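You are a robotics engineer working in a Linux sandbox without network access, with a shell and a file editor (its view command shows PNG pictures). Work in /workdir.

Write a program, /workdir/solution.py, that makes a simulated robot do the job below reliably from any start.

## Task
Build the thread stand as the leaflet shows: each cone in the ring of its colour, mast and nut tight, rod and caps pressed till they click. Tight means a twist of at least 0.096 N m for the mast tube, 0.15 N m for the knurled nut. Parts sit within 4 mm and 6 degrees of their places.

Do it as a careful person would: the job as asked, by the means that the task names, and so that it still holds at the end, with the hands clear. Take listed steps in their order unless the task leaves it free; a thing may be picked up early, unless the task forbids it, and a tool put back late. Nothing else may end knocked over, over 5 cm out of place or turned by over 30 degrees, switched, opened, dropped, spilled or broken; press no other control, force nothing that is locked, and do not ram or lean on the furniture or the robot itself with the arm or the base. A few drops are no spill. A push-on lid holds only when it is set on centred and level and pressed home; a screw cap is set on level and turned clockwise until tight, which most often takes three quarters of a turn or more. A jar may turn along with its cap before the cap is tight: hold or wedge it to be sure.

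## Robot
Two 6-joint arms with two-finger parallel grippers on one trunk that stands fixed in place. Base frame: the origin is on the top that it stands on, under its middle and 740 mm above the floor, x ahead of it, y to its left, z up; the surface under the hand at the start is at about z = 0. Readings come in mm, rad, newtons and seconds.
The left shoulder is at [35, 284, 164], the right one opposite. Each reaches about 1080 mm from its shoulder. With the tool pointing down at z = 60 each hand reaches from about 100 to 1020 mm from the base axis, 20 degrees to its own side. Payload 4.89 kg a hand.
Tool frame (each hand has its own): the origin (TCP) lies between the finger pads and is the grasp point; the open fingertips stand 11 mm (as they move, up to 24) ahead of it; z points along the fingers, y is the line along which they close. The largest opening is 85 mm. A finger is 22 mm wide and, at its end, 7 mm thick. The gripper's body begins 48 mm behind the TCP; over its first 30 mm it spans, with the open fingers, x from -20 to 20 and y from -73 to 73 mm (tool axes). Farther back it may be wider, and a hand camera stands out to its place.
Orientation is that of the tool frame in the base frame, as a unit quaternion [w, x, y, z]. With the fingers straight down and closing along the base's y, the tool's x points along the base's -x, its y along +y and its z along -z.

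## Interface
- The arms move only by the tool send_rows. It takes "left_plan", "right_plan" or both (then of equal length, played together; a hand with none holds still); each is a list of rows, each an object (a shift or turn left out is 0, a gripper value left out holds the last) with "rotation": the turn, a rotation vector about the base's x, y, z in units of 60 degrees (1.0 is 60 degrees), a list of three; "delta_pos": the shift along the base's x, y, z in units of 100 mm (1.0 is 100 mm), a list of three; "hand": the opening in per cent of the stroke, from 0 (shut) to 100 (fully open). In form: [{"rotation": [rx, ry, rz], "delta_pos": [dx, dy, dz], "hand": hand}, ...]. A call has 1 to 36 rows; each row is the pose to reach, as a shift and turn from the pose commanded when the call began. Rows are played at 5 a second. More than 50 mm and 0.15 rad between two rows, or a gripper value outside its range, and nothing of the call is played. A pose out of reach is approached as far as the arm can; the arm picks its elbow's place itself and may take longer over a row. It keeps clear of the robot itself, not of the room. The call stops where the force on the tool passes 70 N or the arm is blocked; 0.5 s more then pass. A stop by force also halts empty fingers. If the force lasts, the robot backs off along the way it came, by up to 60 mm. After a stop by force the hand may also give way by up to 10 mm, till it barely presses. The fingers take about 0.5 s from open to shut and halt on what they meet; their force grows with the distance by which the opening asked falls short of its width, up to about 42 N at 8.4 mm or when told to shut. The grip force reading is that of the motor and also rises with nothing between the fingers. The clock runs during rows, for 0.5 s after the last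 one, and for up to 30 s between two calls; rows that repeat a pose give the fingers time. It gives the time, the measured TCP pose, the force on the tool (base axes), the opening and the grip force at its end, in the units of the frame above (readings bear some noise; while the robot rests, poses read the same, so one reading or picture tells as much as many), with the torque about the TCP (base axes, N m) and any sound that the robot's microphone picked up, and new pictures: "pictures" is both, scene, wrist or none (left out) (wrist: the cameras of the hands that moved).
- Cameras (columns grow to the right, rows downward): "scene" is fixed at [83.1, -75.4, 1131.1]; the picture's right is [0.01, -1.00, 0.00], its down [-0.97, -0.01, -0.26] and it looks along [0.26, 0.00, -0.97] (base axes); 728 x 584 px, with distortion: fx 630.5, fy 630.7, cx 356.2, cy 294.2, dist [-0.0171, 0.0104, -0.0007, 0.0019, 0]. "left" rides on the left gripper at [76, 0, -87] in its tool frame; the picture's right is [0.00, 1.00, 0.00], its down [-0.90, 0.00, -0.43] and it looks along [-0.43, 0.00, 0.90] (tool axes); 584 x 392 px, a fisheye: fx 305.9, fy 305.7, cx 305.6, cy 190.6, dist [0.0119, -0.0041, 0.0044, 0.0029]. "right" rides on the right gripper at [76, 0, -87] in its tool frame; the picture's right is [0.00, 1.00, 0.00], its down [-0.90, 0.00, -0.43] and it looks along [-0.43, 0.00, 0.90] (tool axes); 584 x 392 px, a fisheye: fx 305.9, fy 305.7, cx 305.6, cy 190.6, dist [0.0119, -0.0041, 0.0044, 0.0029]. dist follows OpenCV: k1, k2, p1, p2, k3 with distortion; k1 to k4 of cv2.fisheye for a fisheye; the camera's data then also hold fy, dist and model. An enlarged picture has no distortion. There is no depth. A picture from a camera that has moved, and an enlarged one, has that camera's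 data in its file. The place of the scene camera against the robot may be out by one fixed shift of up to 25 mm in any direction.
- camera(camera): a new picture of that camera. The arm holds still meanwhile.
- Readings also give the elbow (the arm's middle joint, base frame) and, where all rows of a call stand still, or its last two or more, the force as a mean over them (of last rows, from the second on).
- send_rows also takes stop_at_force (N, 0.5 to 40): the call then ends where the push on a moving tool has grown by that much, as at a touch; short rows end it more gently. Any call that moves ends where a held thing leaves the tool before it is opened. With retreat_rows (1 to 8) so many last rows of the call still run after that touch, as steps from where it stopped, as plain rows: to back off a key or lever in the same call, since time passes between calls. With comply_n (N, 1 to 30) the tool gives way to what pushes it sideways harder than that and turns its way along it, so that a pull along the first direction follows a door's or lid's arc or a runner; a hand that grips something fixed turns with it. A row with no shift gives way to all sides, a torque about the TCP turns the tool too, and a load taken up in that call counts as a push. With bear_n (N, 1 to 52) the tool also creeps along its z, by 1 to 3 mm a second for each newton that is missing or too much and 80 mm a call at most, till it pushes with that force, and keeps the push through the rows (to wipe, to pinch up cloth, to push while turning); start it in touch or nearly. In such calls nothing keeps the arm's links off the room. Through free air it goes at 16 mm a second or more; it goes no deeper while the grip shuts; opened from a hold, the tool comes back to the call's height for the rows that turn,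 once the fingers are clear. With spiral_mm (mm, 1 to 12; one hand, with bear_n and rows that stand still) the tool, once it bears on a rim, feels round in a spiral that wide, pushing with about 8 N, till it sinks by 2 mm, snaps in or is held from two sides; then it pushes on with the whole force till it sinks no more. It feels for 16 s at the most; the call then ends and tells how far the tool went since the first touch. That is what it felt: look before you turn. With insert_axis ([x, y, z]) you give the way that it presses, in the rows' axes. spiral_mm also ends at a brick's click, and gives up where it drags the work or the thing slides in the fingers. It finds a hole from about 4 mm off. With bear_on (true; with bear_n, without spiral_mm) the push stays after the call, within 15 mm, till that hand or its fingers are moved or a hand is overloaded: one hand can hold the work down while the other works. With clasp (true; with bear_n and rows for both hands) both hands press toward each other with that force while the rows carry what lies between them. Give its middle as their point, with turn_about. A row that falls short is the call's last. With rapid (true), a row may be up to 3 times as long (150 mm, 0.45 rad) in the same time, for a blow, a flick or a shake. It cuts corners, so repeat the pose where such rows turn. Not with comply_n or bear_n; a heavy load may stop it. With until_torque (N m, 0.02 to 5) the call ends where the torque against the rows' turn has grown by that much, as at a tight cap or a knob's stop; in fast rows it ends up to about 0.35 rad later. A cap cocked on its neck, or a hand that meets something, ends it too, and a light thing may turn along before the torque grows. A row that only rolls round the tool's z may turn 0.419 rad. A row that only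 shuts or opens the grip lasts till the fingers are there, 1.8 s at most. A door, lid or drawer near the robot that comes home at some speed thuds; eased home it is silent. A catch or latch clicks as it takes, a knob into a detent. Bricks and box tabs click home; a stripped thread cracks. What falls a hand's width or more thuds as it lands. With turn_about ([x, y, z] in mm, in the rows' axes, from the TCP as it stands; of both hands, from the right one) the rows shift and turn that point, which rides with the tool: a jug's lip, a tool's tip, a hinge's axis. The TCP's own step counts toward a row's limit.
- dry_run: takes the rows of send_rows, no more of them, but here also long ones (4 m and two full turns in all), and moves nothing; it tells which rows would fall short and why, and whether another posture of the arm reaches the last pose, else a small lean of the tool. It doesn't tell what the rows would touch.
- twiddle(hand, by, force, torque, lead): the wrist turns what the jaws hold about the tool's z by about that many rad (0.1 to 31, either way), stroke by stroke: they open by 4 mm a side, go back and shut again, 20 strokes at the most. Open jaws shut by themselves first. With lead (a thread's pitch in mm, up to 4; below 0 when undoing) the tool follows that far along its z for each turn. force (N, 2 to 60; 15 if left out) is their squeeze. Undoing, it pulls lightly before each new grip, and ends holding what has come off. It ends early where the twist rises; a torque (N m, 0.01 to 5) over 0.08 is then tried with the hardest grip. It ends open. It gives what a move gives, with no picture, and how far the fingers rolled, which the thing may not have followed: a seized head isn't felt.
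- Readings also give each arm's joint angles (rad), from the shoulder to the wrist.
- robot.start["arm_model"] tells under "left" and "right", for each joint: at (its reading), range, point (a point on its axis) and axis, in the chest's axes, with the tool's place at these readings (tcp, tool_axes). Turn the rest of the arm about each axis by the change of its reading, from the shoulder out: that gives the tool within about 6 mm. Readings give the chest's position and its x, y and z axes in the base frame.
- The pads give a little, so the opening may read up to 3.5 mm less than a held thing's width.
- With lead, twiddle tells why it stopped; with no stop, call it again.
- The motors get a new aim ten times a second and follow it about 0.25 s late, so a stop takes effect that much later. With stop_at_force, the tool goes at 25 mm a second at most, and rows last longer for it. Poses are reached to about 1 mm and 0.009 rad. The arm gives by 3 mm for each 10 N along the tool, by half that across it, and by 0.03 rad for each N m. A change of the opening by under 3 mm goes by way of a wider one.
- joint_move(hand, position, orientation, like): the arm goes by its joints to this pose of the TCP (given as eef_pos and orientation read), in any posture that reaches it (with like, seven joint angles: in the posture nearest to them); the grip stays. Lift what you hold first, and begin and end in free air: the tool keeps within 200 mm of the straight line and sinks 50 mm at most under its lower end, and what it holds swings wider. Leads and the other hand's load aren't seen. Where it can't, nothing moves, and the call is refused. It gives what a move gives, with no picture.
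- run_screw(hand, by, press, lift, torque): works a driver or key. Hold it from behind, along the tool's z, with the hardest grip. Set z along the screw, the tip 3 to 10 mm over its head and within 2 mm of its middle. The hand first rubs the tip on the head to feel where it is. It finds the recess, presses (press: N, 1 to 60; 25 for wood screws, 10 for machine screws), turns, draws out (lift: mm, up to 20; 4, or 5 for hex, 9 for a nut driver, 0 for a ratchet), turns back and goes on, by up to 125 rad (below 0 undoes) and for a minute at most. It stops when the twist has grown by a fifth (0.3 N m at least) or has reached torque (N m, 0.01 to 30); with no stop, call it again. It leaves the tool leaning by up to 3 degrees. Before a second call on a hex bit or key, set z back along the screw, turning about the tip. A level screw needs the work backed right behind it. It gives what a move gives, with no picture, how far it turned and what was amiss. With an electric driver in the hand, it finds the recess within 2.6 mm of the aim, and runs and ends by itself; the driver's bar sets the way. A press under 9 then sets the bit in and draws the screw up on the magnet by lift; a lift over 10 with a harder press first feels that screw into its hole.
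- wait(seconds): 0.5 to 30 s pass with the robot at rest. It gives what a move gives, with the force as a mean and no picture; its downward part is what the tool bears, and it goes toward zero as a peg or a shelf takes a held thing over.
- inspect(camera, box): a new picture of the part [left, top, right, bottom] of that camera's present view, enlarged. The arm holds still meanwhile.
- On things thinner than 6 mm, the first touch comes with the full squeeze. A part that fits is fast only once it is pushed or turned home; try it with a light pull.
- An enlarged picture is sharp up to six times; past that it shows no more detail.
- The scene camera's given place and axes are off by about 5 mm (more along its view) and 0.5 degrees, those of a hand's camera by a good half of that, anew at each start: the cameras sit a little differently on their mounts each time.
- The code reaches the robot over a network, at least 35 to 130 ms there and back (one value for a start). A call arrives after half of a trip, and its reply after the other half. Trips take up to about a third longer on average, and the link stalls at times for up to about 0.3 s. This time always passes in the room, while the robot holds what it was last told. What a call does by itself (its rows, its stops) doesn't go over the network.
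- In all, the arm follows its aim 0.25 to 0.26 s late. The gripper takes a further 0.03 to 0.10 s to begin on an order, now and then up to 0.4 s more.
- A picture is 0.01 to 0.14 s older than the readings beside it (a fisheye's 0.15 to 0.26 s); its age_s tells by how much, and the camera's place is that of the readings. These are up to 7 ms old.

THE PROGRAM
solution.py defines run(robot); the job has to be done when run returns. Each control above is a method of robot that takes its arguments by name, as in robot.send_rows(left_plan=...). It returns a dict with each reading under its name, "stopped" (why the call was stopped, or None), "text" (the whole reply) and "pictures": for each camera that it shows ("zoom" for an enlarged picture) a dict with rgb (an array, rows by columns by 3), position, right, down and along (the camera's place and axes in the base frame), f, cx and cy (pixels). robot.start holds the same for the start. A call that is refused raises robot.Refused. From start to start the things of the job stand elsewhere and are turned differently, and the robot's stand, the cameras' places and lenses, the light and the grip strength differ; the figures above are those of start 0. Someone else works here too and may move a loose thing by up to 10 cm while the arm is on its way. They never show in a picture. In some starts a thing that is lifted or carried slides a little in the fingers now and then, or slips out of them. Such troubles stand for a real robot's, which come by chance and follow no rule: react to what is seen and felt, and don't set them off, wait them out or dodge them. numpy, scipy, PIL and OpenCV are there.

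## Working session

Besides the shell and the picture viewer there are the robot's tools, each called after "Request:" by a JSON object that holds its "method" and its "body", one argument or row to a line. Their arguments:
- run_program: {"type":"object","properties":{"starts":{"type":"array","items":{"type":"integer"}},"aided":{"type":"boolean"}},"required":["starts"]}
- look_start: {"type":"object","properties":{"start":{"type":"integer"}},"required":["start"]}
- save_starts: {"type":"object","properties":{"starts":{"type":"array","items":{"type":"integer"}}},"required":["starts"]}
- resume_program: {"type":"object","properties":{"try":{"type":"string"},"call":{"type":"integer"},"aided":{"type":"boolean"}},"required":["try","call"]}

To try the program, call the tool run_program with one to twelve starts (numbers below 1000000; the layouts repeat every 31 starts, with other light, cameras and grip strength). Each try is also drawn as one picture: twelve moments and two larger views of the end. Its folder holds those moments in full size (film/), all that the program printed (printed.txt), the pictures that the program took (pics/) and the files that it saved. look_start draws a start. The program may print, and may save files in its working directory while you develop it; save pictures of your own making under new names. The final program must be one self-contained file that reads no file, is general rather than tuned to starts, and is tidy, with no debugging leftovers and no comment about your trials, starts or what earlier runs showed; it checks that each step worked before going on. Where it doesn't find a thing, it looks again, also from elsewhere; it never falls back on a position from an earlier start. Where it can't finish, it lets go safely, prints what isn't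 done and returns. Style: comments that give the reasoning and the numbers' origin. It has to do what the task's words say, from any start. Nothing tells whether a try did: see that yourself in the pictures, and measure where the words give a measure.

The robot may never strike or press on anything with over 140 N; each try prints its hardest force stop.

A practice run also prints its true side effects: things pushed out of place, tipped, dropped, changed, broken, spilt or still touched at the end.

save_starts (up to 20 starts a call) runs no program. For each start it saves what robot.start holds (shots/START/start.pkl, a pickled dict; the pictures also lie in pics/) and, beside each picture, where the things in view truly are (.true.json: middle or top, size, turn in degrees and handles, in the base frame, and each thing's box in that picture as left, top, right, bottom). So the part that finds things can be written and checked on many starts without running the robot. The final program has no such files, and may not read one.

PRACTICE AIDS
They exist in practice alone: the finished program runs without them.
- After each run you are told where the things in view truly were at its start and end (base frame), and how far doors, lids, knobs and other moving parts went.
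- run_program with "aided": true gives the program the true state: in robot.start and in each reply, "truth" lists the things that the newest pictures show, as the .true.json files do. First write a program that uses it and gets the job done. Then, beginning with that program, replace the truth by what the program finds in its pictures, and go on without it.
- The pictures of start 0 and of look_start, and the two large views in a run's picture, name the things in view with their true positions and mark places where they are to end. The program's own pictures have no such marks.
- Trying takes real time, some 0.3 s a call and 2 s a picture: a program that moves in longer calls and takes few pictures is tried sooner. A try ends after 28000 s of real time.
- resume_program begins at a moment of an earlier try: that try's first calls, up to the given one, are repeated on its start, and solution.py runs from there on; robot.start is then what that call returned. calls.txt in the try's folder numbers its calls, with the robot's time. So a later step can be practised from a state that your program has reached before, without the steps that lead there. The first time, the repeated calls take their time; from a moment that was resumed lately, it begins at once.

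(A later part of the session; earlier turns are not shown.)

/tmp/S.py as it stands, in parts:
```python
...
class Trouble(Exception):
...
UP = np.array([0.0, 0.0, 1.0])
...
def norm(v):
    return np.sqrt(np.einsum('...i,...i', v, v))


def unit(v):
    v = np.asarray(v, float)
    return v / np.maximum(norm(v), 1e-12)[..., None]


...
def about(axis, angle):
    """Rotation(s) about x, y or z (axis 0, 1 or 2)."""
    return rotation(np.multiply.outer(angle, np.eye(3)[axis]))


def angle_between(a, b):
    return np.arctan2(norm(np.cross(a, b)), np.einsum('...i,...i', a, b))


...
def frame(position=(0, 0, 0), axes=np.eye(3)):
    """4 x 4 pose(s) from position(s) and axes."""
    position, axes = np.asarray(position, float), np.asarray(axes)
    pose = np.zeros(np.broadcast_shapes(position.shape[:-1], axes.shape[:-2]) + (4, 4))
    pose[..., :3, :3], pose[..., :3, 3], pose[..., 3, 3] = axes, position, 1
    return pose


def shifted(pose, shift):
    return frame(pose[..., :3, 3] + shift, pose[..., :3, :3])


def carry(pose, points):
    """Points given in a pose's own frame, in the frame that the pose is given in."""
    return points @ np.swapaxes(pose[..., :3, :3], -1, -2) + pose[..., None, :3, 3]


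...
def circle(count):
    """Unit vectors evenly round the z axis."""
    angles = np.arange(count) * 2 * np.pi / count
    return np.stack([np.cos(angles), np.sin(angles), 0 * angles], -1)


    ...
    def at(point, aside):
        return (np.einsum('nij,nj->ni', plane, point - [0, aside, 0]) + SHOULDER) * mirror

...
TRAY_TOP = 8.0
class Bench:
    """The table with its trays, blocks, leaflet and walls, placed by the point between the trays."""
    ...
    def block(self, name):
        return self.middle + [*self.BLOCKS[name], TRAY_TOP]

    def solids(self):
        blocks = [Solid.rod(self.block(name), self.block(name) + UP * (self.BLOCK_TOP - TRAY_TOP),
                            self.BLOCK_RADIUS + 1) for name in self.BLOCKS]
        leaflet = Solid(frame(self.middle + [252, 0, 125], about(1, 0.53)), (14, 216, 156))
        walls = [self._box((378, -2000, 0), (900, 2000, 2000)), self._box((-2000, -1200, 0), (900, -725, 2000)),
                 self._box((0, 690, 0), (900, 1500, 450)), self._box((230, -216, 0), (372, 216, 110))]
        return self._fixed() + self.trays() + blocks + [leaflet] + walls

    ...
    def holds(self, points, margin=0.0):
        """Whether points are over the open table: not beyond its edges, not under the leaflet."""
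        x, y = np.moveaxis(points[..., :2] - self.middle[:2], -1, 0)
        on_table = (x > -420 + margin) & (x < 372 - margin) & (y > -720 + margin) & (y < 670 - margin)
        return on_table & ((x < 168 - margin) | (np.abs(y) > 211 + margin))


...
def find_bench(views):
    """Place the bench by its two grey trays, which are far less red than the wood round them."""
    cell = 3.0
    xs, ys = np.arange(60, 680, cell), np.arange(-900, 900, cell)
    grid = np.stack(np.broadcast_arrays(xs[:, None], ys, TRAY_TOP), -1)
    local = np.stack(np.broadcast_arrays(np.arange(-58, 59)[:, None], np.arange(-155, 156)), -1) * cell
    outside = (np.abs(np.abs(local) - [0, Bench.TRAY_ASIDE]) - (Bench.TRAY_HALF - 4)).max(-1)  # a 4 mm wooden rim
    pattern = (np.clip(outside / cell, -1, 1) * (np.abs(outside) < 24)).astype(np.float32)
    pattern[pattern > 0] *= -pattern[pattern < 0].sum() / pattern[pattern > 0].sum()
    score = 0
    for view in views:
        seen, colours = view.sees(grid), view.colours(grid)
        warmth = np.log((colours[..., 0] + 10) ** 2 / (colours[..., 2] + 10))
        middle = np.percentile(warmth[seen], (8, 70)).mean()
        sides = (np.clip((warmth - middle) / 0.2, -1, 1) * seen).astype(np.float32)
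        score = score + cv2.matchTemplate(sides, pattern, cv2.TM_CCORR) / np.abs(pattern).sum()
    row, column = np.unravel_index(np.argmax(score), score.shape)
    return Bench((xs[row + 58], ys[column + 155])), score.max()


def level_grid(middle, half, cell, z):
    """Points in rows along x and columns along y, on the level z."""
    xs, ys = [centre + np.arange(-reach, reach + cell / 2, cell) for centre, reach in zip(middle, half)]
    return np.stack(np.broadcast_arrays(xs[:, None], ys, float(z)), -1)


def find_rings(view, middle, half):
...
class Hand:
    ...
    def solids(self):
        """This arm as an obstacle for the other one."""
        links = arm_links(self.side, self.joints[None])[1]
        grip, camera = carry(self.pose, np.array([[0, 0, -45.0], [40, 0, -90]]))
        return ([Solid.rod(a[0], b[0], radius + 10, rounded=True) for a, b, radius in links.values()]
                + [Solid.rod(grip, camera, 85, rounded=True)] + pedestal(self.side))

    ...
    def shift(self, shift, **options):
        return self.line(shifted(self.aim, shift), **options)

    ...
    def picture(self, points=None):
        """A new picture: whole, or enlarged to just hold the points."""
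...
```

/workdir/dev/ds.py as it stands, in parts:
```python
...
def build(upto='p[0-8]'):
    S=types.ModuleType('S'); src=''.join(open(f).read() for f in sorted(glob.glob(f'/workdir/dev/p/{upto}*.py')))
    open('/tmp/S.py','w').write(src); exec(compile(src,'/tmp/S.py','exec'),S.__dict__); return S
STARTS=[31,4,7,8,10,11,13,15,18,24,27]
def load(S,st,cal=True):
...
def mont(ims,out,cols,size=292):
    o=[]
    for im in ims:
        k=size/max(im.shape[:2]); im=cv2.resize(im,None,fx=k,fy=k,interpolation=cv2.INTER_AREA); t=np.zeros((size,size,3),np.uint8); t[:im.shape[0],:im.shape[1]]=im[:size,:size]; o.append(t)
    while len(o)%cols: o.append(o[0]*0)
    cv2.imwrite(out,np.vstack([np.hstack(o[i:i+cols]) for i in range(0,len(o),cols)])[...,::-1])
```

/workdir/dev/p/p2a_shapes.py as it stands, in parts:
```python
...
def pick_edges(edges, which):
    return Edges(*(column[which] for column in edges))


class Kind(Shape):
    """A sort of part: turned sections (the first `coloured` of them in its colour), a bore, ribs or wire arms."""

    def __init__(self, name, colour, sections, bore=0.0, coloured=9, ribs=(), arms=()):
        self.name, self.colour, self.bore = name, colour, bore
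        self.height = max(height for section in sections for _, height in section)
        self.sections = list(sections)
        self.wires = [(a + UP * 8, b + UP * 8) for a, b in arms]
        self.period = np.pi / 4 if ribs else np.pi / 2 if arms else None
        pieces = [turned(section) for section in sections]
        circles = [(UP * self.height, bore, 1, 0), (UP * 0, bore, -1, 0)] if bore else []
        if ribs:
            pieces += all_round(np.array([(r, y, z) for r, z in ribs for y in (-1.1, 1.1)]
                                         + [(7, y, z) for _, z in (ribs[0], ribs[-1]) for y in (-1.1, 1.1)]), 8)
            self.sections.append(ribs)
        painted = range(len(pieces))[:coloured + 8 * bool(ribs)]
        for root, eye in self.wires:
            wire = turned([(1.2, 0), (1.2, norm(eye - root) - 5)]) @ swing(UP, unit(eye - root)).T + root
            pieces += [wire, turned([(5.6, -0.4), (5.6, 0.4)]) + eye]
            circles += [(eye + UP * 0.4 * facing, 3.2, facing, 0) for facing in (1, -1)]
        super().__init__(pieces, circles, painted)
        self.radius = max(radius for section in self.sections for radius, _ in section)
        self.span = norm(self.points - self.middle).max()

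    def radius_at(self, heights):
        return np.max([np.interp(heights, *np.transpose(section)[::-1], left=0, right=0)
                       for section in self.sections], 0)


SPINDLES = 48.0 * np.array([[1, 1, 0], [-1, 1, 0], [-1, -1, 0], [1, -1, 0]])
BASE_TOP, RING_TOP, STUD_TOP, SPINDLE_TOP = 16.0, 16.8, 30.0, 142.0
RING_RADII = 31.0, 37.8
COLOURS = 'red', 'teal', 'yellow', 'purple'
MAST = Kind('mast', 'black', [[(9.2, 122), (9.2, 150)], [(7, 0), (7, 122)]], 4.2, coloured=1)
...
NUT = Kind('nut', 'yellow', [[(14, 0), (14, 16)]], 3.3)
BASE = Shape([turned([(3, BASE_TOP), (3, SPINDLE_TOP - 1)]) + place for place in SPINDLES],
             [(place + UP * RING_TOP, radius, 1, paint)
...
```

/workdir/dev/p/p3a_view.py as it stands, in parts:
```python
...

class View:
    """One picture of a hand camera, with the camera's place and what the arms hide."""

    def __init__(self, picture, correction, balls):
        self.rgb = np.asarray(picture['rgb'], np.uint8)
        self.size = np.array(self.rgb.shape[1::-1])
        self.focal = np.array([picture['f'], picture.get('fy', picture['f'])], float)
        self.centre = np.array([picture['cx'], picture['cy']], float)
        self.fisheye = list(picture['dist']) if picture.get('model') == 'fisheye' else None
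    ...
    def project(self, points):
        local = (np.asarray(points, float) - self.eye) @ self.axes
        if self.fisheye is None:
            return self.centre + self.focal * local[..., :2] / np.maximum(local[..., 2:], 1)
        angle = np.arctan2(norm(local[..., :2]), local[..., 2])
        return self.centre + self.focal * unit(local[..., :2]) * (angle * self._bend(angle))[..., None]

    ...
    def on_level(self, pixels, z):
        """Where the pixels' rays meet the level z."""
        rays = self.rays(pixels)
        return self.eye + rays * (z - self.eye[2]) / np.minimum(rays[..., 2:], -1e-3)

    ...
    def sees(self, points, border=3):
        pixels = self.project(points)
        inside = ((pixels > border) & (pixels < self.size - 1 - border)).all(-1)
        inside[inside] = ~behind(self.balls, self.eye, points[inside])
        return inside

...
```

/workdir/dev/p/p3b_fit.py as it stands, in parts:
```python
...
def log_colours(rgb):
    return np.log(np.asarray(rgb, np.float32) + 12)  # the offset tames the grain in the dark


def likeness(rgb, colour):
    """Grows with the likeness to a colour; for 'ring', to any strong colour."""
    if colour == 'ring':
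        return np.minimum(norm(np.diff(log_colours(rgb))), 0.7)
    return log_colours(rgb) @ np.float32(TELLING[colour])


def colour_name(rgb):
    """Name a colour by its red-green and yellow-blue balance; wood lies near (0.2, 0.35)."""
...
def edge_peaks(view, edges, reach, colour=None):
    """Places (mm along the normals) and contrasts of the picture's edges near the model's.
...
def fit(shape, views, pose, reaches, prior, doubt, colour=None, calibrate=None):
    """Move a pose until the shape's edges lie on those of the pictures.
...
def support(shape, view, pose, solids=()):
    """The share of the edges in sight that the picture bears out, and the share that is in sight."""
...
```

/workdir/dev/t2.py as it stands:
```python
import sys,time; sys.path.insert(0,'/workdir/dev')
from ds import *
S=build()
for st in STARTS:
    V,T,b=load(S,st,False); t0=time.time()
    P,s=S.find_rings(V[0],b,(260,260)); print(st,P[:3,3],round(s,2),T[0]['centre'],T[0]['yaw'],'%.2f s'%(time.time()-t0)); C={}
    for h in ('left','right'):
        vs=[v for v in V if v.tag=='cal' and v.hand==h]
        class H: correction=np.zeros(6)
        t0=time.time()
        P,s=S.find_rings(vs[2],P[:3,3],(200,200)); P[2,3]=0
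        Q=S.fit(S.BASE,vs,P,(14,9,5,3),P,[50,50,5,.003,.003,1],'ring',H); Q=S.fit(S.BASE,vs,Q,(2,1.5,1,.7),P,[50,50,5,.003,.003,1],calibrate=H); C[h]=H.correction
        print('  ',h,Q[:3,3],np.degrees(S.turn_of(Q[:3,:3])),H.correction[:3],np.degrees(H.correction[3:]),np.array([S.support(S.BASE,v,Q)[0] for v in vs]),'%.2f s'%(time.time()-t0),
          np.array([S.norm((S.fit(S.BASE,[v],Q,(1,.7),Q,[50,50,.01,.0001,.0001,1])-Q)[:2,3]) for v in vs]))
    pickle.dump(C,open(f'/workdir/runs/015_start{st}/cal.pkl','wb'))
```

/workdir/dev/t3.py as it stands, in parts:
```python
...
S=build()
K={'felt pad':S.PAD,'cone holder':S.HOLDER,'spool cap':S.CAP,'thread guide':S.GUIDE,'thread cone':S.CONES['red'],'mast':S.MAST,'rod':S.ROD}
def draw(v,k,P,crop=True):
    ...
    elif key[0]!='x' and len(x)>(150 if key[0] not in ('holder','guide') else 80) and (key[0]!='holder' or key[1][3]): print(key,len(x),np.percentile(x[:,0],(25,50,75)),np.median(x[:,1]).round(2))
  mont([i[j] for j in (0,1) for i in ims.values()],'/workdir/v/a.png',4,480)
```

```bash
cd /workdir; python3 - <<'E'
p='dev/p/p2a_shapes.py'; s=open(p).read()
s=s.replace("16.0, 16.8, 30.0","16.0, 16.4, 30.0")
s=s.replace('''    """A sort of part: turned sections (the first `coloured` of them in its colour), a bore, ribs or wire arms."""

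    def __init__(self, name, colour, sections, bore=0.0, coloured=9, ribs=(), arms=()):
        self.name, self.colour, self.bore = name, colour, bore
''','''    """A sort of part: turned sections (the first `coloured` of them in its colour), a bore, ribs or wire arms.

    `fallen` lists the tilts, other than upright, at which it comes to rest.
    """

    def __init__(self, name, colour, sections, bore, fallen, coloured=9, ribs=(), arms=()):
        self.name, self.colour, self.bore, self.fallen = name, colour, bore, fallen
''')
s=s.replace('''        self.span = norm(self.points - self.middle).max()
''','''        self.span = norm(self.points - self.middle).max()
        self.spot = UP * np.mean([height for section in sections[:coloured or 9] for _, height in section])
''')
s=s.replace('''

SPINDLES =''','''
    def resting(self, place, tilt=0.0, heading=0.0):
        """Its pose with its middle over a place on a level surface."""
        axes = about(2, heading) @ about(1, tilt)
        return frame(place - axes @ self.middle * [1, 1, 0] - UP * (self.points @ axes[2]).min(), axes)


SPINDLES =''')
a=s.index("MAST = "); b=s.index("BASE = Shape")
s=s[:a]+'''MAST = Kind('mast', 'black', [[(9.2, 122), (9.2, 150)], [(7, 0), (7, 122)]], 4.2, [1.55], coloured=1)
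PAD = Kind('pad', 'white', [[(27, 0), (28, 1), (28, 11), (27, 12)]], 3.8, [1.57])
HOLDER = Kind('holder', 'black', [[(21, 0), (21, 3)], [(8, 3), (8, 38)]], 3.8, [1.75, 3.14],
              ribs=[(21, 3), (21, 11), (16.8, 34), (13, 38)])
CONES = {colour: Kind(colour + ' cone', colour, [[(25, 4), (28, 7), (21.5, 88), (17, 92)], [(28, 0), (28, 4)],
                                                  [(11.7, 92), (11.7, 100)]], 6.0, [1.65], coloured=1)
         for colour in COLOURS}
CAP = Kind('cap', 'white', [[(18, 0), (18, 3)], [(9, 3), (9, 17.2), (7.5, 18.7)]], 0.0, [2.13, 3.14])
ROD = Kind('rod', None, [[(4, 0), (4, 93)], [(7, 93), (7, 96)], [(3, 96), (3, 122)]], 0.0, [1.54], coloured=0)
GUIDE = Kind('guide', 'black', [[(12, 0), (13, 1), (13, 15), (12, 16)]], 3.6, [],
             arms=[(12.5 * unit(eye), eye) for eye in SPINDLES])
NUT = Kind('nut', 'yellow', [[(14, 0), (14, 16)]], 3.3, [1.57])
'''+s[b:]
open(p,'w').write(s)

p='dev/p/p3a_view.py'; s=open(p).read()
s=s.rstrip('\n')+'''

    def plan(self, middle, half, cell, z):
        """The level z as a map, rows along x and columns along y: its points, their colours, which are in sight."""
        grid = level_grid(middle, half, cell, z)
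        every = max(1, int(8 / cell))
        seen = cv2.resize(self.sees(grid[::every, ::every]).astype(np.float32), grid.shape[1::-1])
        return grid, self.colours(grid), seen > 0.99


'''
s=s.replace('''class View:''','''def level_grid(middle, half, cell, z):
    xs, ys = [centre + np.arange(-reach, reach + cell / 2, cell) for centre, reach in zip(middle, half)]
    return np.stack(np.broadcast_arrays(xs[:, None], ys, float(z)), -1)


class View:''')
open(p,'w').write(s)
E
cat > dev/p/p4_find.py <<'E'
# --------------------------------------------------------------- finding things

def find_bench(views):
    """Place the bench by its two grey trays, which are far less red than the wood round them."""
    cell = 3.0
    local = level_grid((0, 0), (174, 465), cell, 0)[..., :2]
    outside = (np.abs(np.abs(local) - [0, Bench.TRAY_ASIDE]) - (Bench.TRAY_HALF - 4)).max(-1)  # a 4 mm wooden rim
    pattern = (np.clip(outside / cell, -1, 1) * (np.abs(outside) < 24)).astype(np.float32)
    pattern[pattern > 0] *= -pattern[pattern < 0].sum() / pattern[pattern > 0].sum()
    score = 0
    for view in views:
        grid, colours, seen = view.plan((390, 0), (390, 900), cell, TRAY_TOP)
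        warmth = log_colours(colours) @ [2, 0, -1]
        sides = np.clip((warmth - np.percentile(warmth[seen], (8, 70)).mean()) / 0.2, -1, 1) * seen
        score = score + cv2.filter2D(sides, -1, pattern, borderType=cv2.BORDER_CONSTANT) / np.abs(pattern).sum()
    return Bench(grid.reshape(-1, 3)[np.argmax(score), :2]) if score.max() > 0.4 else None


def find_rings(view, middle, half):
    """The base's pose, to about 3 mm, from its square of four coloured rings; None if it is not there."""
    cell = 2.0
    grid, colours, seen = view.plan(middle, (half, half), cell, RING_TOP)
    off_ring = np.abs(norm(level_grid((0, 0), (44, 44), cell, 0)) - np.mean(RING_RADII))
    ring, beside = off_ring < 3.4, np.abs(off_ring - 8) < 2
    rings = cv2.filter2D(likeness(colours, 'ring') * seen, -1, ring / ring.sum() - beside / beside.sum())
    best, pose = 0.12, None  # about half of what four free rings give
    for yaw in np.arange(0, np.pi / 2, 0.03):
        steps = np.rint(SPINDLES @ about(2, yaw).T / cell).astype(int)
        score = np.mean([np.roll(rings, -step[:2], (0, 1)) for step in steps], 0)
        if score.max() > best:
            best, pose = score.max(), frame(grid.reshape(-1, 3)[np.argmax(score)] * [1, 1, 0], about(2, yaw))
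    return pose


def spots(view, kind):
    """Pixels at the middle of spots of the kind's colour and size, the clearest first."""
    if not kind.colour:
        return []
    zoom = min(1.0, 0.4 / view.scale(view.on_level(view.size / 2, kind.spot[2])))
    scale = zoom * view.scale(view.on_level(view.size / 2, kind.spot[2]))
    small = likeness(cv2.resize(view.rgb, None, fx=zoom, fy=zoom, interpolation=cv2.INTER_AREA), kind.colour)
    inside, outside = [cv2.GaussianBlur(small, (0, 0), share * kind.radius * scale) for share in (0.5, 0.15)]
    around = [ndimage.shift(outside, way[:2] * (kind.span + 8) * scale, order=0, mode='nearest') for way in circle(10)]
    contrast = inside - np.sort(around, 0)[-4]  # a neighbour may fill three of the ten directions
    peaks = (contrast == ndimage.maximum_filter(contrast, int(1.5 * kind.radius * scale))) & (contrast > 0.17)
    return (np.argwhere(peaks)[np.argsort(-contrast[peaks]), ::-1] + 0.5) / zoom - 0.5


def sweep(kind, view, seeds, reach):
    """Slide each seed pose over the table to where the picture's edges run as the kind's do; the best first."""
    level = carry(seeds[0], kind.middle)[0, 2]
    places = np.array([carry(seed, kind.middle)[0, :2] for seed in seeds])
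    room = int(kind.span) + 30
    grid, colours, seen = view.plan((places.min(0) + places.max(0)) / 2, np.ptp(places, axis=0) / 2 + reach + room,
                                    1.0, level)
    # Directions are doubled, so that the two senses of an edge count alike.
    along_x, along_y = np.gradient(cv2.GaussianBlur(log_colours(colours), (0, 0), 0.7), axis=(0, 1))
    field = ((along_x + 1j * along_y) ** 2).sum(-1)
    field *= seen / (np.abs(field) + 0.003)
    field = cv2.GaussianBlur(np.dstack([field.real, field.imag]).astype(np.float32), (0, 0), 0.8)
    found = []
    for seed, place in zip(seeds, places):
        edges = kind.edges(view, seed)
        points, beside = [view.on_level(view.project(edges.points + out), level)[:, :2] for out in (0, edges.normals)]
        doubled = (unit(beside - points) @ [1, 1j]) ** 2 * edges.lengths / edges.lengths.sum()
        pattern = np.zeros((2 * room + 1, 2 * room + 1, 2), np.float32)
        np.add.at(pattern, tuple(np.clip(np.rint(points - place).astype(int) + room, 0, 2 * room).T),
                  np.c_[doubled.real, doubled.imag])
        x, y = np.maximum(np.rint(place - grid[0, 0, :2] - reach - room).astype(int), 0)
        scores = cv2.matchTemplate(field[x:, y:][:2 * (reach + room), :2 * (reach + room)], pattern, cv2.TM_CCORR)
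        i, j = np.unravel_index(np.argmax(scores), scores.shape)
        found.append((scores.max(), shifted(seed, np.r_[grid[x + i + room, y + j + room, :2] - place, 0])))
    return [pose for score, pose in sorted(found, key=lambda entry: -entry[0]) if score > 0.12]


def loose_doubt(kind, pose):
    """A loose part may lie anywhere, but its height and tilt are nearly known."""
    upward = np.abs(pose[2, :3])
    return np.r_[1 / (upward / 2 + 0.02), 1 / ((1 - upward) * kind.span / 4 + 1)]


def close_fit(kind, views, pose, prior, doubt):
    """The last, fine part of a fit; ribs and arms are first tried at all their turns."""
    pose = fit(kind, views, pose, (3, 2), prior, doubt)
    if kind.period:
        spun = pose @ frame(axes=about(2, np.linspace(-0.5, 0.5, 12, endpoint=False) * min(kind.period, 17 / kind.span)))
        best = max(spun, key=lambda option: support(kind, views[-1], option)[0])
        pose, prior = best, prior @ np.linalg.inv(pose) @ best
    return fit(kind, views, pose, (2, 1.3, 0.8, 0.6), prior, doubt)


def has_colour(kind, view, pose):
    edges = kind.edges(view, pose)
    edges = pick_edges(edges, (edges.paint > 0) & view.sees(edges.points))
    if len(edges.points) < 4:
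        return not kind.colour
    inside, outside = [view.colours(edges.points + out * edges.normals) for out in (-2.5, 2.5)]
    name = colour_name(np.median(inside, 0))
    right = name in ('grey', 'wood') if kind.colour in ('black', 'white') else name == kind.colour
    return right and np.median(likeness(inside, kind.colour) - likeness(outside, kind.colour)) > 0.08


def find_kind(kind, view, bench, solids, fallen=False):
    """(merit, pose) of each part of a kind in a view; `fallen` also looks for ones that are not upright."""
    found = []

    def judge(pose, prior):
        pose = close_fit(kind, [view], pose, prior, loose_doubt(kind, prior))
        borne_out, in_sight = support(kind, view, pose, solids)
        lowest = carry(pose, kind.points)[:, 2].min()
        if DEBUG is not None and has_colour(kind, view, pose): DEBUG.append((kind, pose, borne_out, in_sight, lowest))
        if borne_out > 0.6 and in_sight > 0.55 and -7 < lowest < BASE_TOP + 6 and has_colour(kind, view, pose):
            found.append((borne_out * in_sight ** 0.3, pose))
            return borne_out
        return 0.0

    def settle_on(pixel, tilts, headings):
        """Resting poses on a spot, drawn to its outline; the two that match it best."""
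        options = []
        for tilt, heading in itertools.product(tilts, headings):
            spot = carry(kind.resting(0 * UP, tilt, heading), kind.spot)[0]
            spot += UP * bench.level(view.on_level(pixel, spot[2]))
            prior = kind.resting(UP * bench.level(view.on_level(pixel, spot[2])), tilt, heading)
            prior = shifted(prior, view.on_level(pixel, spot[2]) - spot)
            pose = fit(kind, [view], prior, kind.span * np.array([0.5, 0.3, 0.15]), prior, loose_doubt(kind, prior),
                       kind.colour)
            options.append((outline_match(kind, view, pose), pose, prior))
        return [option[1:] for option in sorted(options, key=lambda option: -option[0])[:2] if option[0] > 0.5]

    centre = view.on_level(view.size / 2, TRAY_TOP / 2)
    if kind in (MAST, ROD, GUIDE):
        if kind is not GUIDE and view.sees(bench.block(kind.name)[None] + UP * 90)[0]:
            offsets = level_grid((0, 0), (100, 100) if fallen else (0, 0), 25, 0).reshape(-1, 3)
            for pose in sweep(kind, view, [kind.resting(bench.block(kind.name) + offset) for offset in offsets], 20)[:2]:
                judge(pose, pose)
        tilts = [0.0] if kind is GUIDE else kind.fallen if fallen and not found else []
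        seeds = [kind.resting(centre, tilt, heading) for tilt in tilts
                 for heading in np.arange(0, kind.period or 2 * np.pi, 0.06)]
        for pose in sweep(kind, view, seeds, min(280, int(0.55 * view.size[0] / view.scale(centre))))[:2] if seeds else []:
            judge(pose, pose)
        return sorted(found, key=lambda entry: -entry[0])[:1]
    for pixel in spots(view, kind):
        place = view.on_level(pixel, kind.spot[2] / 2)
        if not (bench.holds(place, -20) and view.sees(place[None])[0]):
            continue
        if kind.colour in COLOURS and kind.colour not in map(colour_name, view.colours(place + 0.6 * kind.radius * circle(8))):
            continue
        best = max([judge(*option) for option in settle_on(pixel, [0.0], [0.0])], default=0.0)
        if best < 0.75 and (fallen or kind in CONES.values()):
            for option in settle_on(pixel, kind.fallen, np.arange(10) * np.pi / 5):
                judge(*option)
    return found


def distinct(sightings):
    """Of (merit, pose, kind) that claim the same place, keep the best."""
    kept = []
    for merit, pose, kind in sorted(sightings, key=lambda entry: -entry[0]):
        if all(norm(carry(pose, kind.middle) - carry(other_pose, other.middle)) > 0.8 * (kind.radius + other.radius)
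               for _, other_pose, other in kept):
            kept.append((merit, pose, kind))
    return kept


DEBUG = None
E
cat >> dev/p/p3b_fit.py <<'E'
def outline_match(kind, view, pose):
    """The share of the coloured outline that lies within 2 mm of one in the picture."""
    edges = kind.edges(view, pose)
    edges = pick_edges(edges, (edges.paint != 0) & view.sees(edges.points))
    if len(edges.points) < 4:
        return 0.0
    places, contrasts = edge_peaks(view, edges, 4, kind.colour)
    return np.average((np.minimum(contrasts / 0.2, 1) * np.clip(1.5 - np.abs(places) / 2, 0, 1)).max(1),
                      weights=edges.lengths)


E
cat > dev/t4.py <<'E'
# detector against the truth
import sys,time,collections; sys.path.insert(0,'/workdir/dev')
from ds import *
S=build()
N={'pad':'felt pad','holder':'cone holder','cap':'spool cap','guide':'thread guide','cone':'thread cone'}
KS=[S.MAST,S.ROD,S.GUIDE,S.PAD,S.CAP,S.HOLDER,S.NUT,*S.CONES.values()]
tags=sys.argv[1].split(','); starts=[int(a) for a in sys.argv[2:]] or STARTS
R=collections.defaultdict(list); TM=collections.Counter(); ims=[]
def crop(v,k,P):
    e=k.edges(v,P); px=v.project(e.points); lo=px.min(0)-12; w=(px.max(0)-lo).max()+12; z=200/w
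    im=cv2.warpAffine(v.rgb,np.array([[z,0,-lo[0]*z],[0,z,-lo[1]*z]]),(200,200),flags=cv2.INTER_CUBIC)
    for p in (px-lo)*z: cv2.circle(im,tuple(np.rint(p).astype(int)),0,(0,255,0),-1)
    cv2.putText(im,str(len(ims)),(2,14),0,.5,(255,0,0)); return im
for st in starts:
    V,T,b=load(S,st); bench=S.Bench(b[:2]); got=set(); nuts=[]; nv=0
    for iv,v in enumerate(V):
        if v.tag not in tags: continue
        S.DEBUG=[]; out=[]; nv+=1
        for k in KS:
            t0=time.time(); out+=[(m,P,k) for m,P in S.find_kind(k,v,bench,bench.solids())]; TM[k.name]+=time.time()-t0
        TM['n']+=1
        def match(k,P):
            c=S.carry(P,k.middle)[0]; n=k.name.split()[-1]
            if n in ('mast','rod'): return (n,c-bench.block(n)-k.middle,np.degrees(S.angle_between(P[:3,2],S.UP))) if S.norm(c-bench.block(n)-k.middle)<18 else None
            for i,t in enumerate(T):
                if t['name']==N.get(n):
                    for u in [t]+[u for u in v.truth if u['name']==t['name'] and S.norm(np.subtract(u['centre'],t['centre']))<110 and not any(u['centre']==w['centre'] for w in T)]:
                        if S.norm(c-u['centre'])<12: return i,c-u['centre'],np.degrees(S.angle_between(P[:3,2],S.UP))-u['tilt']
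        for k,P,bo,ins,low in S.DEBUG:
            if ins>.55 and k is not S.NUT: R[k.name.split()[-1],'true' if match(k,P) and abs(match(k,P)[2])<25 else 'false'].append(bo)
        for m,P,k in S.distinct(out):
            r=match(k,P)
            if k is S.NUT: nuts.append(np.r_[P[:3,3].round(),round(m,2)].tolist())
            elif r and abs(r[2])<12: got.add(r[0]); R[k.name.split()[-1],'err'].append([*r[1],r[2]])
            else: print(len(ims),'FALSE',st,iv,v.tag,k.name,round(m,2),P[:3,3].round(),r and r[2].round()); ims.append(crop(v,k,P))
    print(st,'missed',[(t['name'],t['centre'],t['tilt']) for i,t in enumerate(T) if i and i not in got],[n for n in ('mast','rod') if n not in got],'nuts',nuts)
for key in sorted(R):
    x=np.array(R[key]); print(key,len(x),*((x.std(0),abs(x).max(0)) if key[1]=='err' else [np.percentile(x,(0,5,25,50,75,95,100))]))
print({k:round(t/TM['n'],2) for k,t in TM.items()})
if ims: mont(ims[:45],'/workdir/v/a.png',9,200)
E
python3 dev/t2.py >/dev/null 2>&1; sed -i 's/P,s=S.find_rings(V\[0\],b,(260,260));/P=S.find_rings(V[0],b,260); s=0;/; s/P,s=S.find_rings(vs\[2\],P\[:3,3\],(200,200))/P=S.find_rings(vs[2],P[:3,3],200)/' dev/t2.py; python3 dev/t2.py | tail -3; time python3 dev/t4.py survey
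```

```text
27 [ 332. -174.    0.] 0 [333.0, -177.0, 71.0] 171.0 0.03 s
   left [ 333.28 -176.98    0.04] [-0.02 -0.   81.11] [-1.34 -1.55 -1.76] [ 0.05 -0.01 -0.26] [0.94 0.95 0.93] 0.13 s [0.01 0.02 0.02]
   right [ 332.17 -176.72    0.71] [-0.02  0.15 81.47] [3.77 0.85 5.22] [ 0.22 -0.09 -0.05] [0.97 1.   0.96] 0.13 s [0.07 0.13 0.08]
0 FALSE 31 26 survey cap 0.89 [ 361. -572.   -0.] None
1 FALSE 31 26 survey holder 0.62 [ 519. -490.   -0.] -13.0
2 FALSE 31 27 survey cap 0.9 [ 362. -573.   -0.] None
3 FALSE 31 29 survey cap 0.92 [ 495. -206.    2.] None
31 missed [('cone holder', [524.0, -491.0, 24.0], 17)] ['mast'] nuts [[303.0, 145.0, 7.0, 0.79], [303.0, 151.0, 5.0, 0.75], [303.0, 150.0, 7.0, 0.73]]
4 FALSE 4 26 survey cap 0.85 [ 283. -585.    8.] None
5 FALSE 4 27 survey cap 0.94 [ 283. -584.   10.] None
6 FALSE 4 27 survey cap 0.85 [ 190. -410.   -0.] None
7 FALSE 4 27 survey holder 0.7 [ 138. -523.    0.] 15.0
8 FALSE 4 28 survey cap 0.92 [ 190. -411.    0.] None
4 missed [('thread cone', [183.0, 291.0, 50.0], 0)] ['mast'] nuts [[239.0, 93.0, 7.0, 0.84], [239.0, 95.0, 5.0, 0.76]]
9 FALSE 7 3 survey cap 0.84 [ 125. -115.   -0.] None
10 FALSE 7 26 survey cap 0.94 [ 126. -114.    0.] None
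7 missed [('felt pad', [32.0, 284.0, 6.0], 0), ('thread cone', [490.0, 276.0, 54.0], 11)] [] nuts [[346.0, 327.0, 8.0, 0.6], [207.0, 119.0, 9.0, 0.99], [209.0, 124.0, 8.0, 0.8]]
11 FALSE 8 3 survey cap 0.81 [167. -38.  -0.] None
12 FALSE 8 3 survey cap 0.64 [ 161. -139.   -0.] None
13 FALSE 8 3 survey pad 0.55 [426. 230.   8.] 12.0
14 FALSE 8 22 survey cap 0.85 [ 158. -136.    0.] None
15 FALSE 8 22 survey holder 0.65 [ 320. -452.    0.] 12.0
16 FALSE 8 23 survey cap 0.93 [ 159. -137.    1.] None
17 FALSE 8 23 survey cap 0.88 [165. -36.   0.] None
18 FALSE 8 23 survey holder 0.62 [ 336. -238.    9.] 17.0
19 FALSE 8 24 survey holder 0.64 [ 335. -239.   10.] 19.0
8 missed [('cone holder', [319.0, -453.0, 19.0], 0), ('thread guide', [447.0, -188.0, 16.0], 0), ('felt pad', [433.0, 228.0, 14.0], 0), ('thread cone', [549.0, 406.0, 54.0], 12), ('felt pad', [203.0, 222.0, 6.0], 0), ('thread cone', [217.0, 402.0, 54.0], 11), ('thread cone', [341.0, 235.0, 58.0], 0)] ['mast', 'rod'] nuts [[411.0, 307.0, 8.0, 0.76], [413.0, 305.0, 5.0, 0.75]]
20 FALSE 10 24 survey cap 0.9 [ 348. -567.    9.] None
21 FALSE 10 24 survey holder 0.6 [ 348. -681.    1.] 18.0
22 FALSE 10 25 survey cap 0.92 [ 348. -569.    9.] None
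23 FALSE 10 25 survey cap 0.88 [ 153. -663.    1.] None
10 missed [('thread guide', [384.0, -355.0, 16.0], 0), ('thread stand base', [411.0, -185.0, 71.0], 0)] ['mast'] nuts [[212.0, 181.0, 8.0, 0.91], [215.0, 183.0, 8.0, 0.74]]
24 FALSE 11 4 survey pad 0.57 [311. 447.   7.] 15.0
25 FALSE 11 24 survey holder 0.63 [ 413. -219.   10.] 25.0
26 FALSE 11 25 survey cap 0.86 [ 210. -350.    0.] None
27 FALSE 11 25 survey cap 0.85 [ 182. -254.    1.] None
28 FALSE 11 25 survey holder 0.65 [ 413. -218.    9.] 16.0
29 FALSE 11 26 survey cap 0.89 [ 184. -255.   -0.] None
30 FALSE 11 26 survey pad 0.81 [ 93. 202.  -1.] 12.0
11 missed [('cone holder', [414.0, -220.0, 27.0], 0)] ['mast'] nuts [[496.0, 119.0, -0.0, 0.92], [494.0, 123.0, -0.0, 0.87]]
31 FALSE 13 1 survey pad 0.89 [370. 336.   8.] 13.0
32 FALSE 13 3 survey cap 0.81 [180. -92.   0.] None
33 FALSE 13 25 survey cap 0.85 [ 113. -282.   -1.] None
34 FALSE 13 25 survey holder 0.6 [ 300. -231.    8.] 12.0
35 FALSE 13 26 survey cap 0.94 [ 113. -282.   -0.] None
36 FALSE 13 26 survey cap 0.92 [181. -92.   1.] None
13 missed [('thread guide', [447.0, -188.0, 16.0], 0)] ['mast'] nuts [[506.0, 434.0, 5.0, 0.97]]
37 FALSE 15 4 survey pad 0.87 [434. 274.   7.] -13.0
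38 FALSE 15 24 survey cap 0.94 [ 404. -371.    0.] None
39 FALSE 15 25 survey cap 0.93 [ 404. -370.    0.] None
40 FALSE 15 25 survey cap 0.89 [159. -96.  -0.] None
41 FALSE 15 26 survey cap 0.94 [160. -97.   1.] None
42 FALSE 15 26 survey pad 0.8 [ 91. 205.  -1.] 12.0
43 FALSE 15 27 survey pad 0.65 [432. 276.   9.] -14.0
15 missed [] ['mast'] nuts [[134.0, 86.0, 0.0, 0.91], [132.0, 92.0, -0.0, 0.95]]
44 FALSE 18 22 survey cap 0.94 [ 597. -312.    0.] None
45 FALSE 18 23 survey holder 0.7 [ 345. -333.    9.] 15.0
46 FALSE 18 23 survey cap 0.64 [ 260. -410.    0.] None
47 FALSE 18 24 survey holder 0.65 [ 217. -329.    8.] -15.0
48 FALSE 18 25 survey cap 0.94 [ 597. -312.   -1.] None
18 missed [('cone holder', [213.0, -328.0, 25.0], 20), ('felt pad', [318.0, 237.0, 14.0], 0), ('thread cone', [426.0, 248.0, 58.0], 0), ('felt pad', [377.0, 379.0, 14.0], 0), ('thread cone', [206.0, 409.0, 52.0], 3)] ['mast'] nuts [[138.0, 53.0, -1.0, 0.93], [138.0, 55.0, -1.0, 0.83]]
49 FALSE 24 2 survey pad 0.68 [ 77. 134.  -1.] 12.0
50 FALSE 24 25 survey cap 0.91 [ 201. -465.    1.] None
51 FALSE 24 25 survey holder 0.6 [  85. -536.    0.] 14.0
52 FALSE 24 26 survey cap 0.78 [ 203. -465.   -0.] None
53 FALSE 24 26 survey holder 0.7 [191. -87.  -0.] 12.0
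24 missed [('cone holder', [86.0, -535.0, 19.0], 0)] ['mast'] nuts [[300.0, 221.0, 7.0, 0.8], [299.0, 224.0, 6.0, 0.62]]
54 FALSE 27 3 survey cap 0.89 [ 259. -333.    9.] None
55 FALSE 27 4 survey holder 0.63 [228. -19.   9.] 21.0
56 FALSE 27 26 survey cap 0.88 [ 286. -598.    8.] None
57 FALSE 27 27 survey cap 0.92 [ 286. -596.   10.] None
58 FALSE 27 27 survey holder 0.64 [ 137. -528.    0.] 15.0
59 FALSE 27 28 survey cap 0.92 [ 257. -332.    9.] None
60 FALSE 27 29 survey cap 0.9 [ 257. -334.    8.] None
27 missed [] ['mast'] nuts [[166.0, -310.0, -2.0, 0.69], [162.0, -308.0, 0.0, 0.9]]
('cap', 'err') 48 [1.41 1.61 2.04 1.52] [4.1  6.06 5.92 4.35]
('cap', 'false') 68 [0.21 0.29 0.44 0.81 0.9  0.94 0.94]
('cap', 'true') 48 [0.73 0.81 0.86 0.9  0.92 0.93 0.95]
('cone', 'err') 78 [1.18 1.61 1.26 1.46] [4.53 8.25 4.4  9.18]
('cone', 'false') 4 [0.28 0.28 0.29 0.35 0.41 0.42 0.42]
('cone', 'true') 89 [0.51 0.78 0.85 0.88 0.89 0.91 0.92]
('guide', 'err') 11 [0.79 1.11 3.57 0.6 ] [1.46 2.55 4.47 2.44]
('guide', 'false') 9 [0.31 0.31 0.32 0.36 0.38 0.41 0.42]
('guide', 'true') 21 [0.78 0.85 0.89 0.9  0.93 0.96 0.96]
('holder', 'err') 65 [1.52 1.84 1.53 4.22] [ 4.14  5.42  7.78 11.58]
('holder', 'false') 24 [0.24 0.28 0.36 0.4  0.45 0.55 0.64]
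('holder', 'true') 86 [0.52 0.58 0.65 0.76 0.9  0.93 0.95]
('mast', 'err') 1 [0. 0. 0. 0.] [4.65 9.5  0.01 0.73]
('mast', 'true') 1 [0.66 0.66 0.66 0.66 0.66 0.66 0.66]
('pad', 'err') 77 [1.53 1.74 1.61 4.71] [ 5.33  5.46  6.82 11.94]
('pad', 'false') 26 [0.3  0.35 0.4  0.45 0.49 0.5  0.67]
('pad', 'true') 92 [0.61 0.72 0.8  0.84 0.89 0.93 0.94]
('rod', 'err') 14 [3.57 4.27 0.19 0.47] [6.48 9.25 0.45 2.01]
('rod', 'false') 3 [0.39 0.39 0.41 0.43 0.48 0.51 0.52]
('rod', 'true') 20 [0.38 0.39 0.55 0.8  0.88 0.9  0.97]
{'mast': 0.0, 'rod': 0.01, 'guide': 0.8, 'pad': 0.06, 'cap': 0.08, 'holder': 0.2, 'nut': 0.03, 'red cone': 0.02, 'teal cone': 0.04, 'yellow cone': 0.03, 'purple cone': 0.05, 'n': 1.0}
real	2m1.421s
user	2m10.883s
sys	0m0.357s
```

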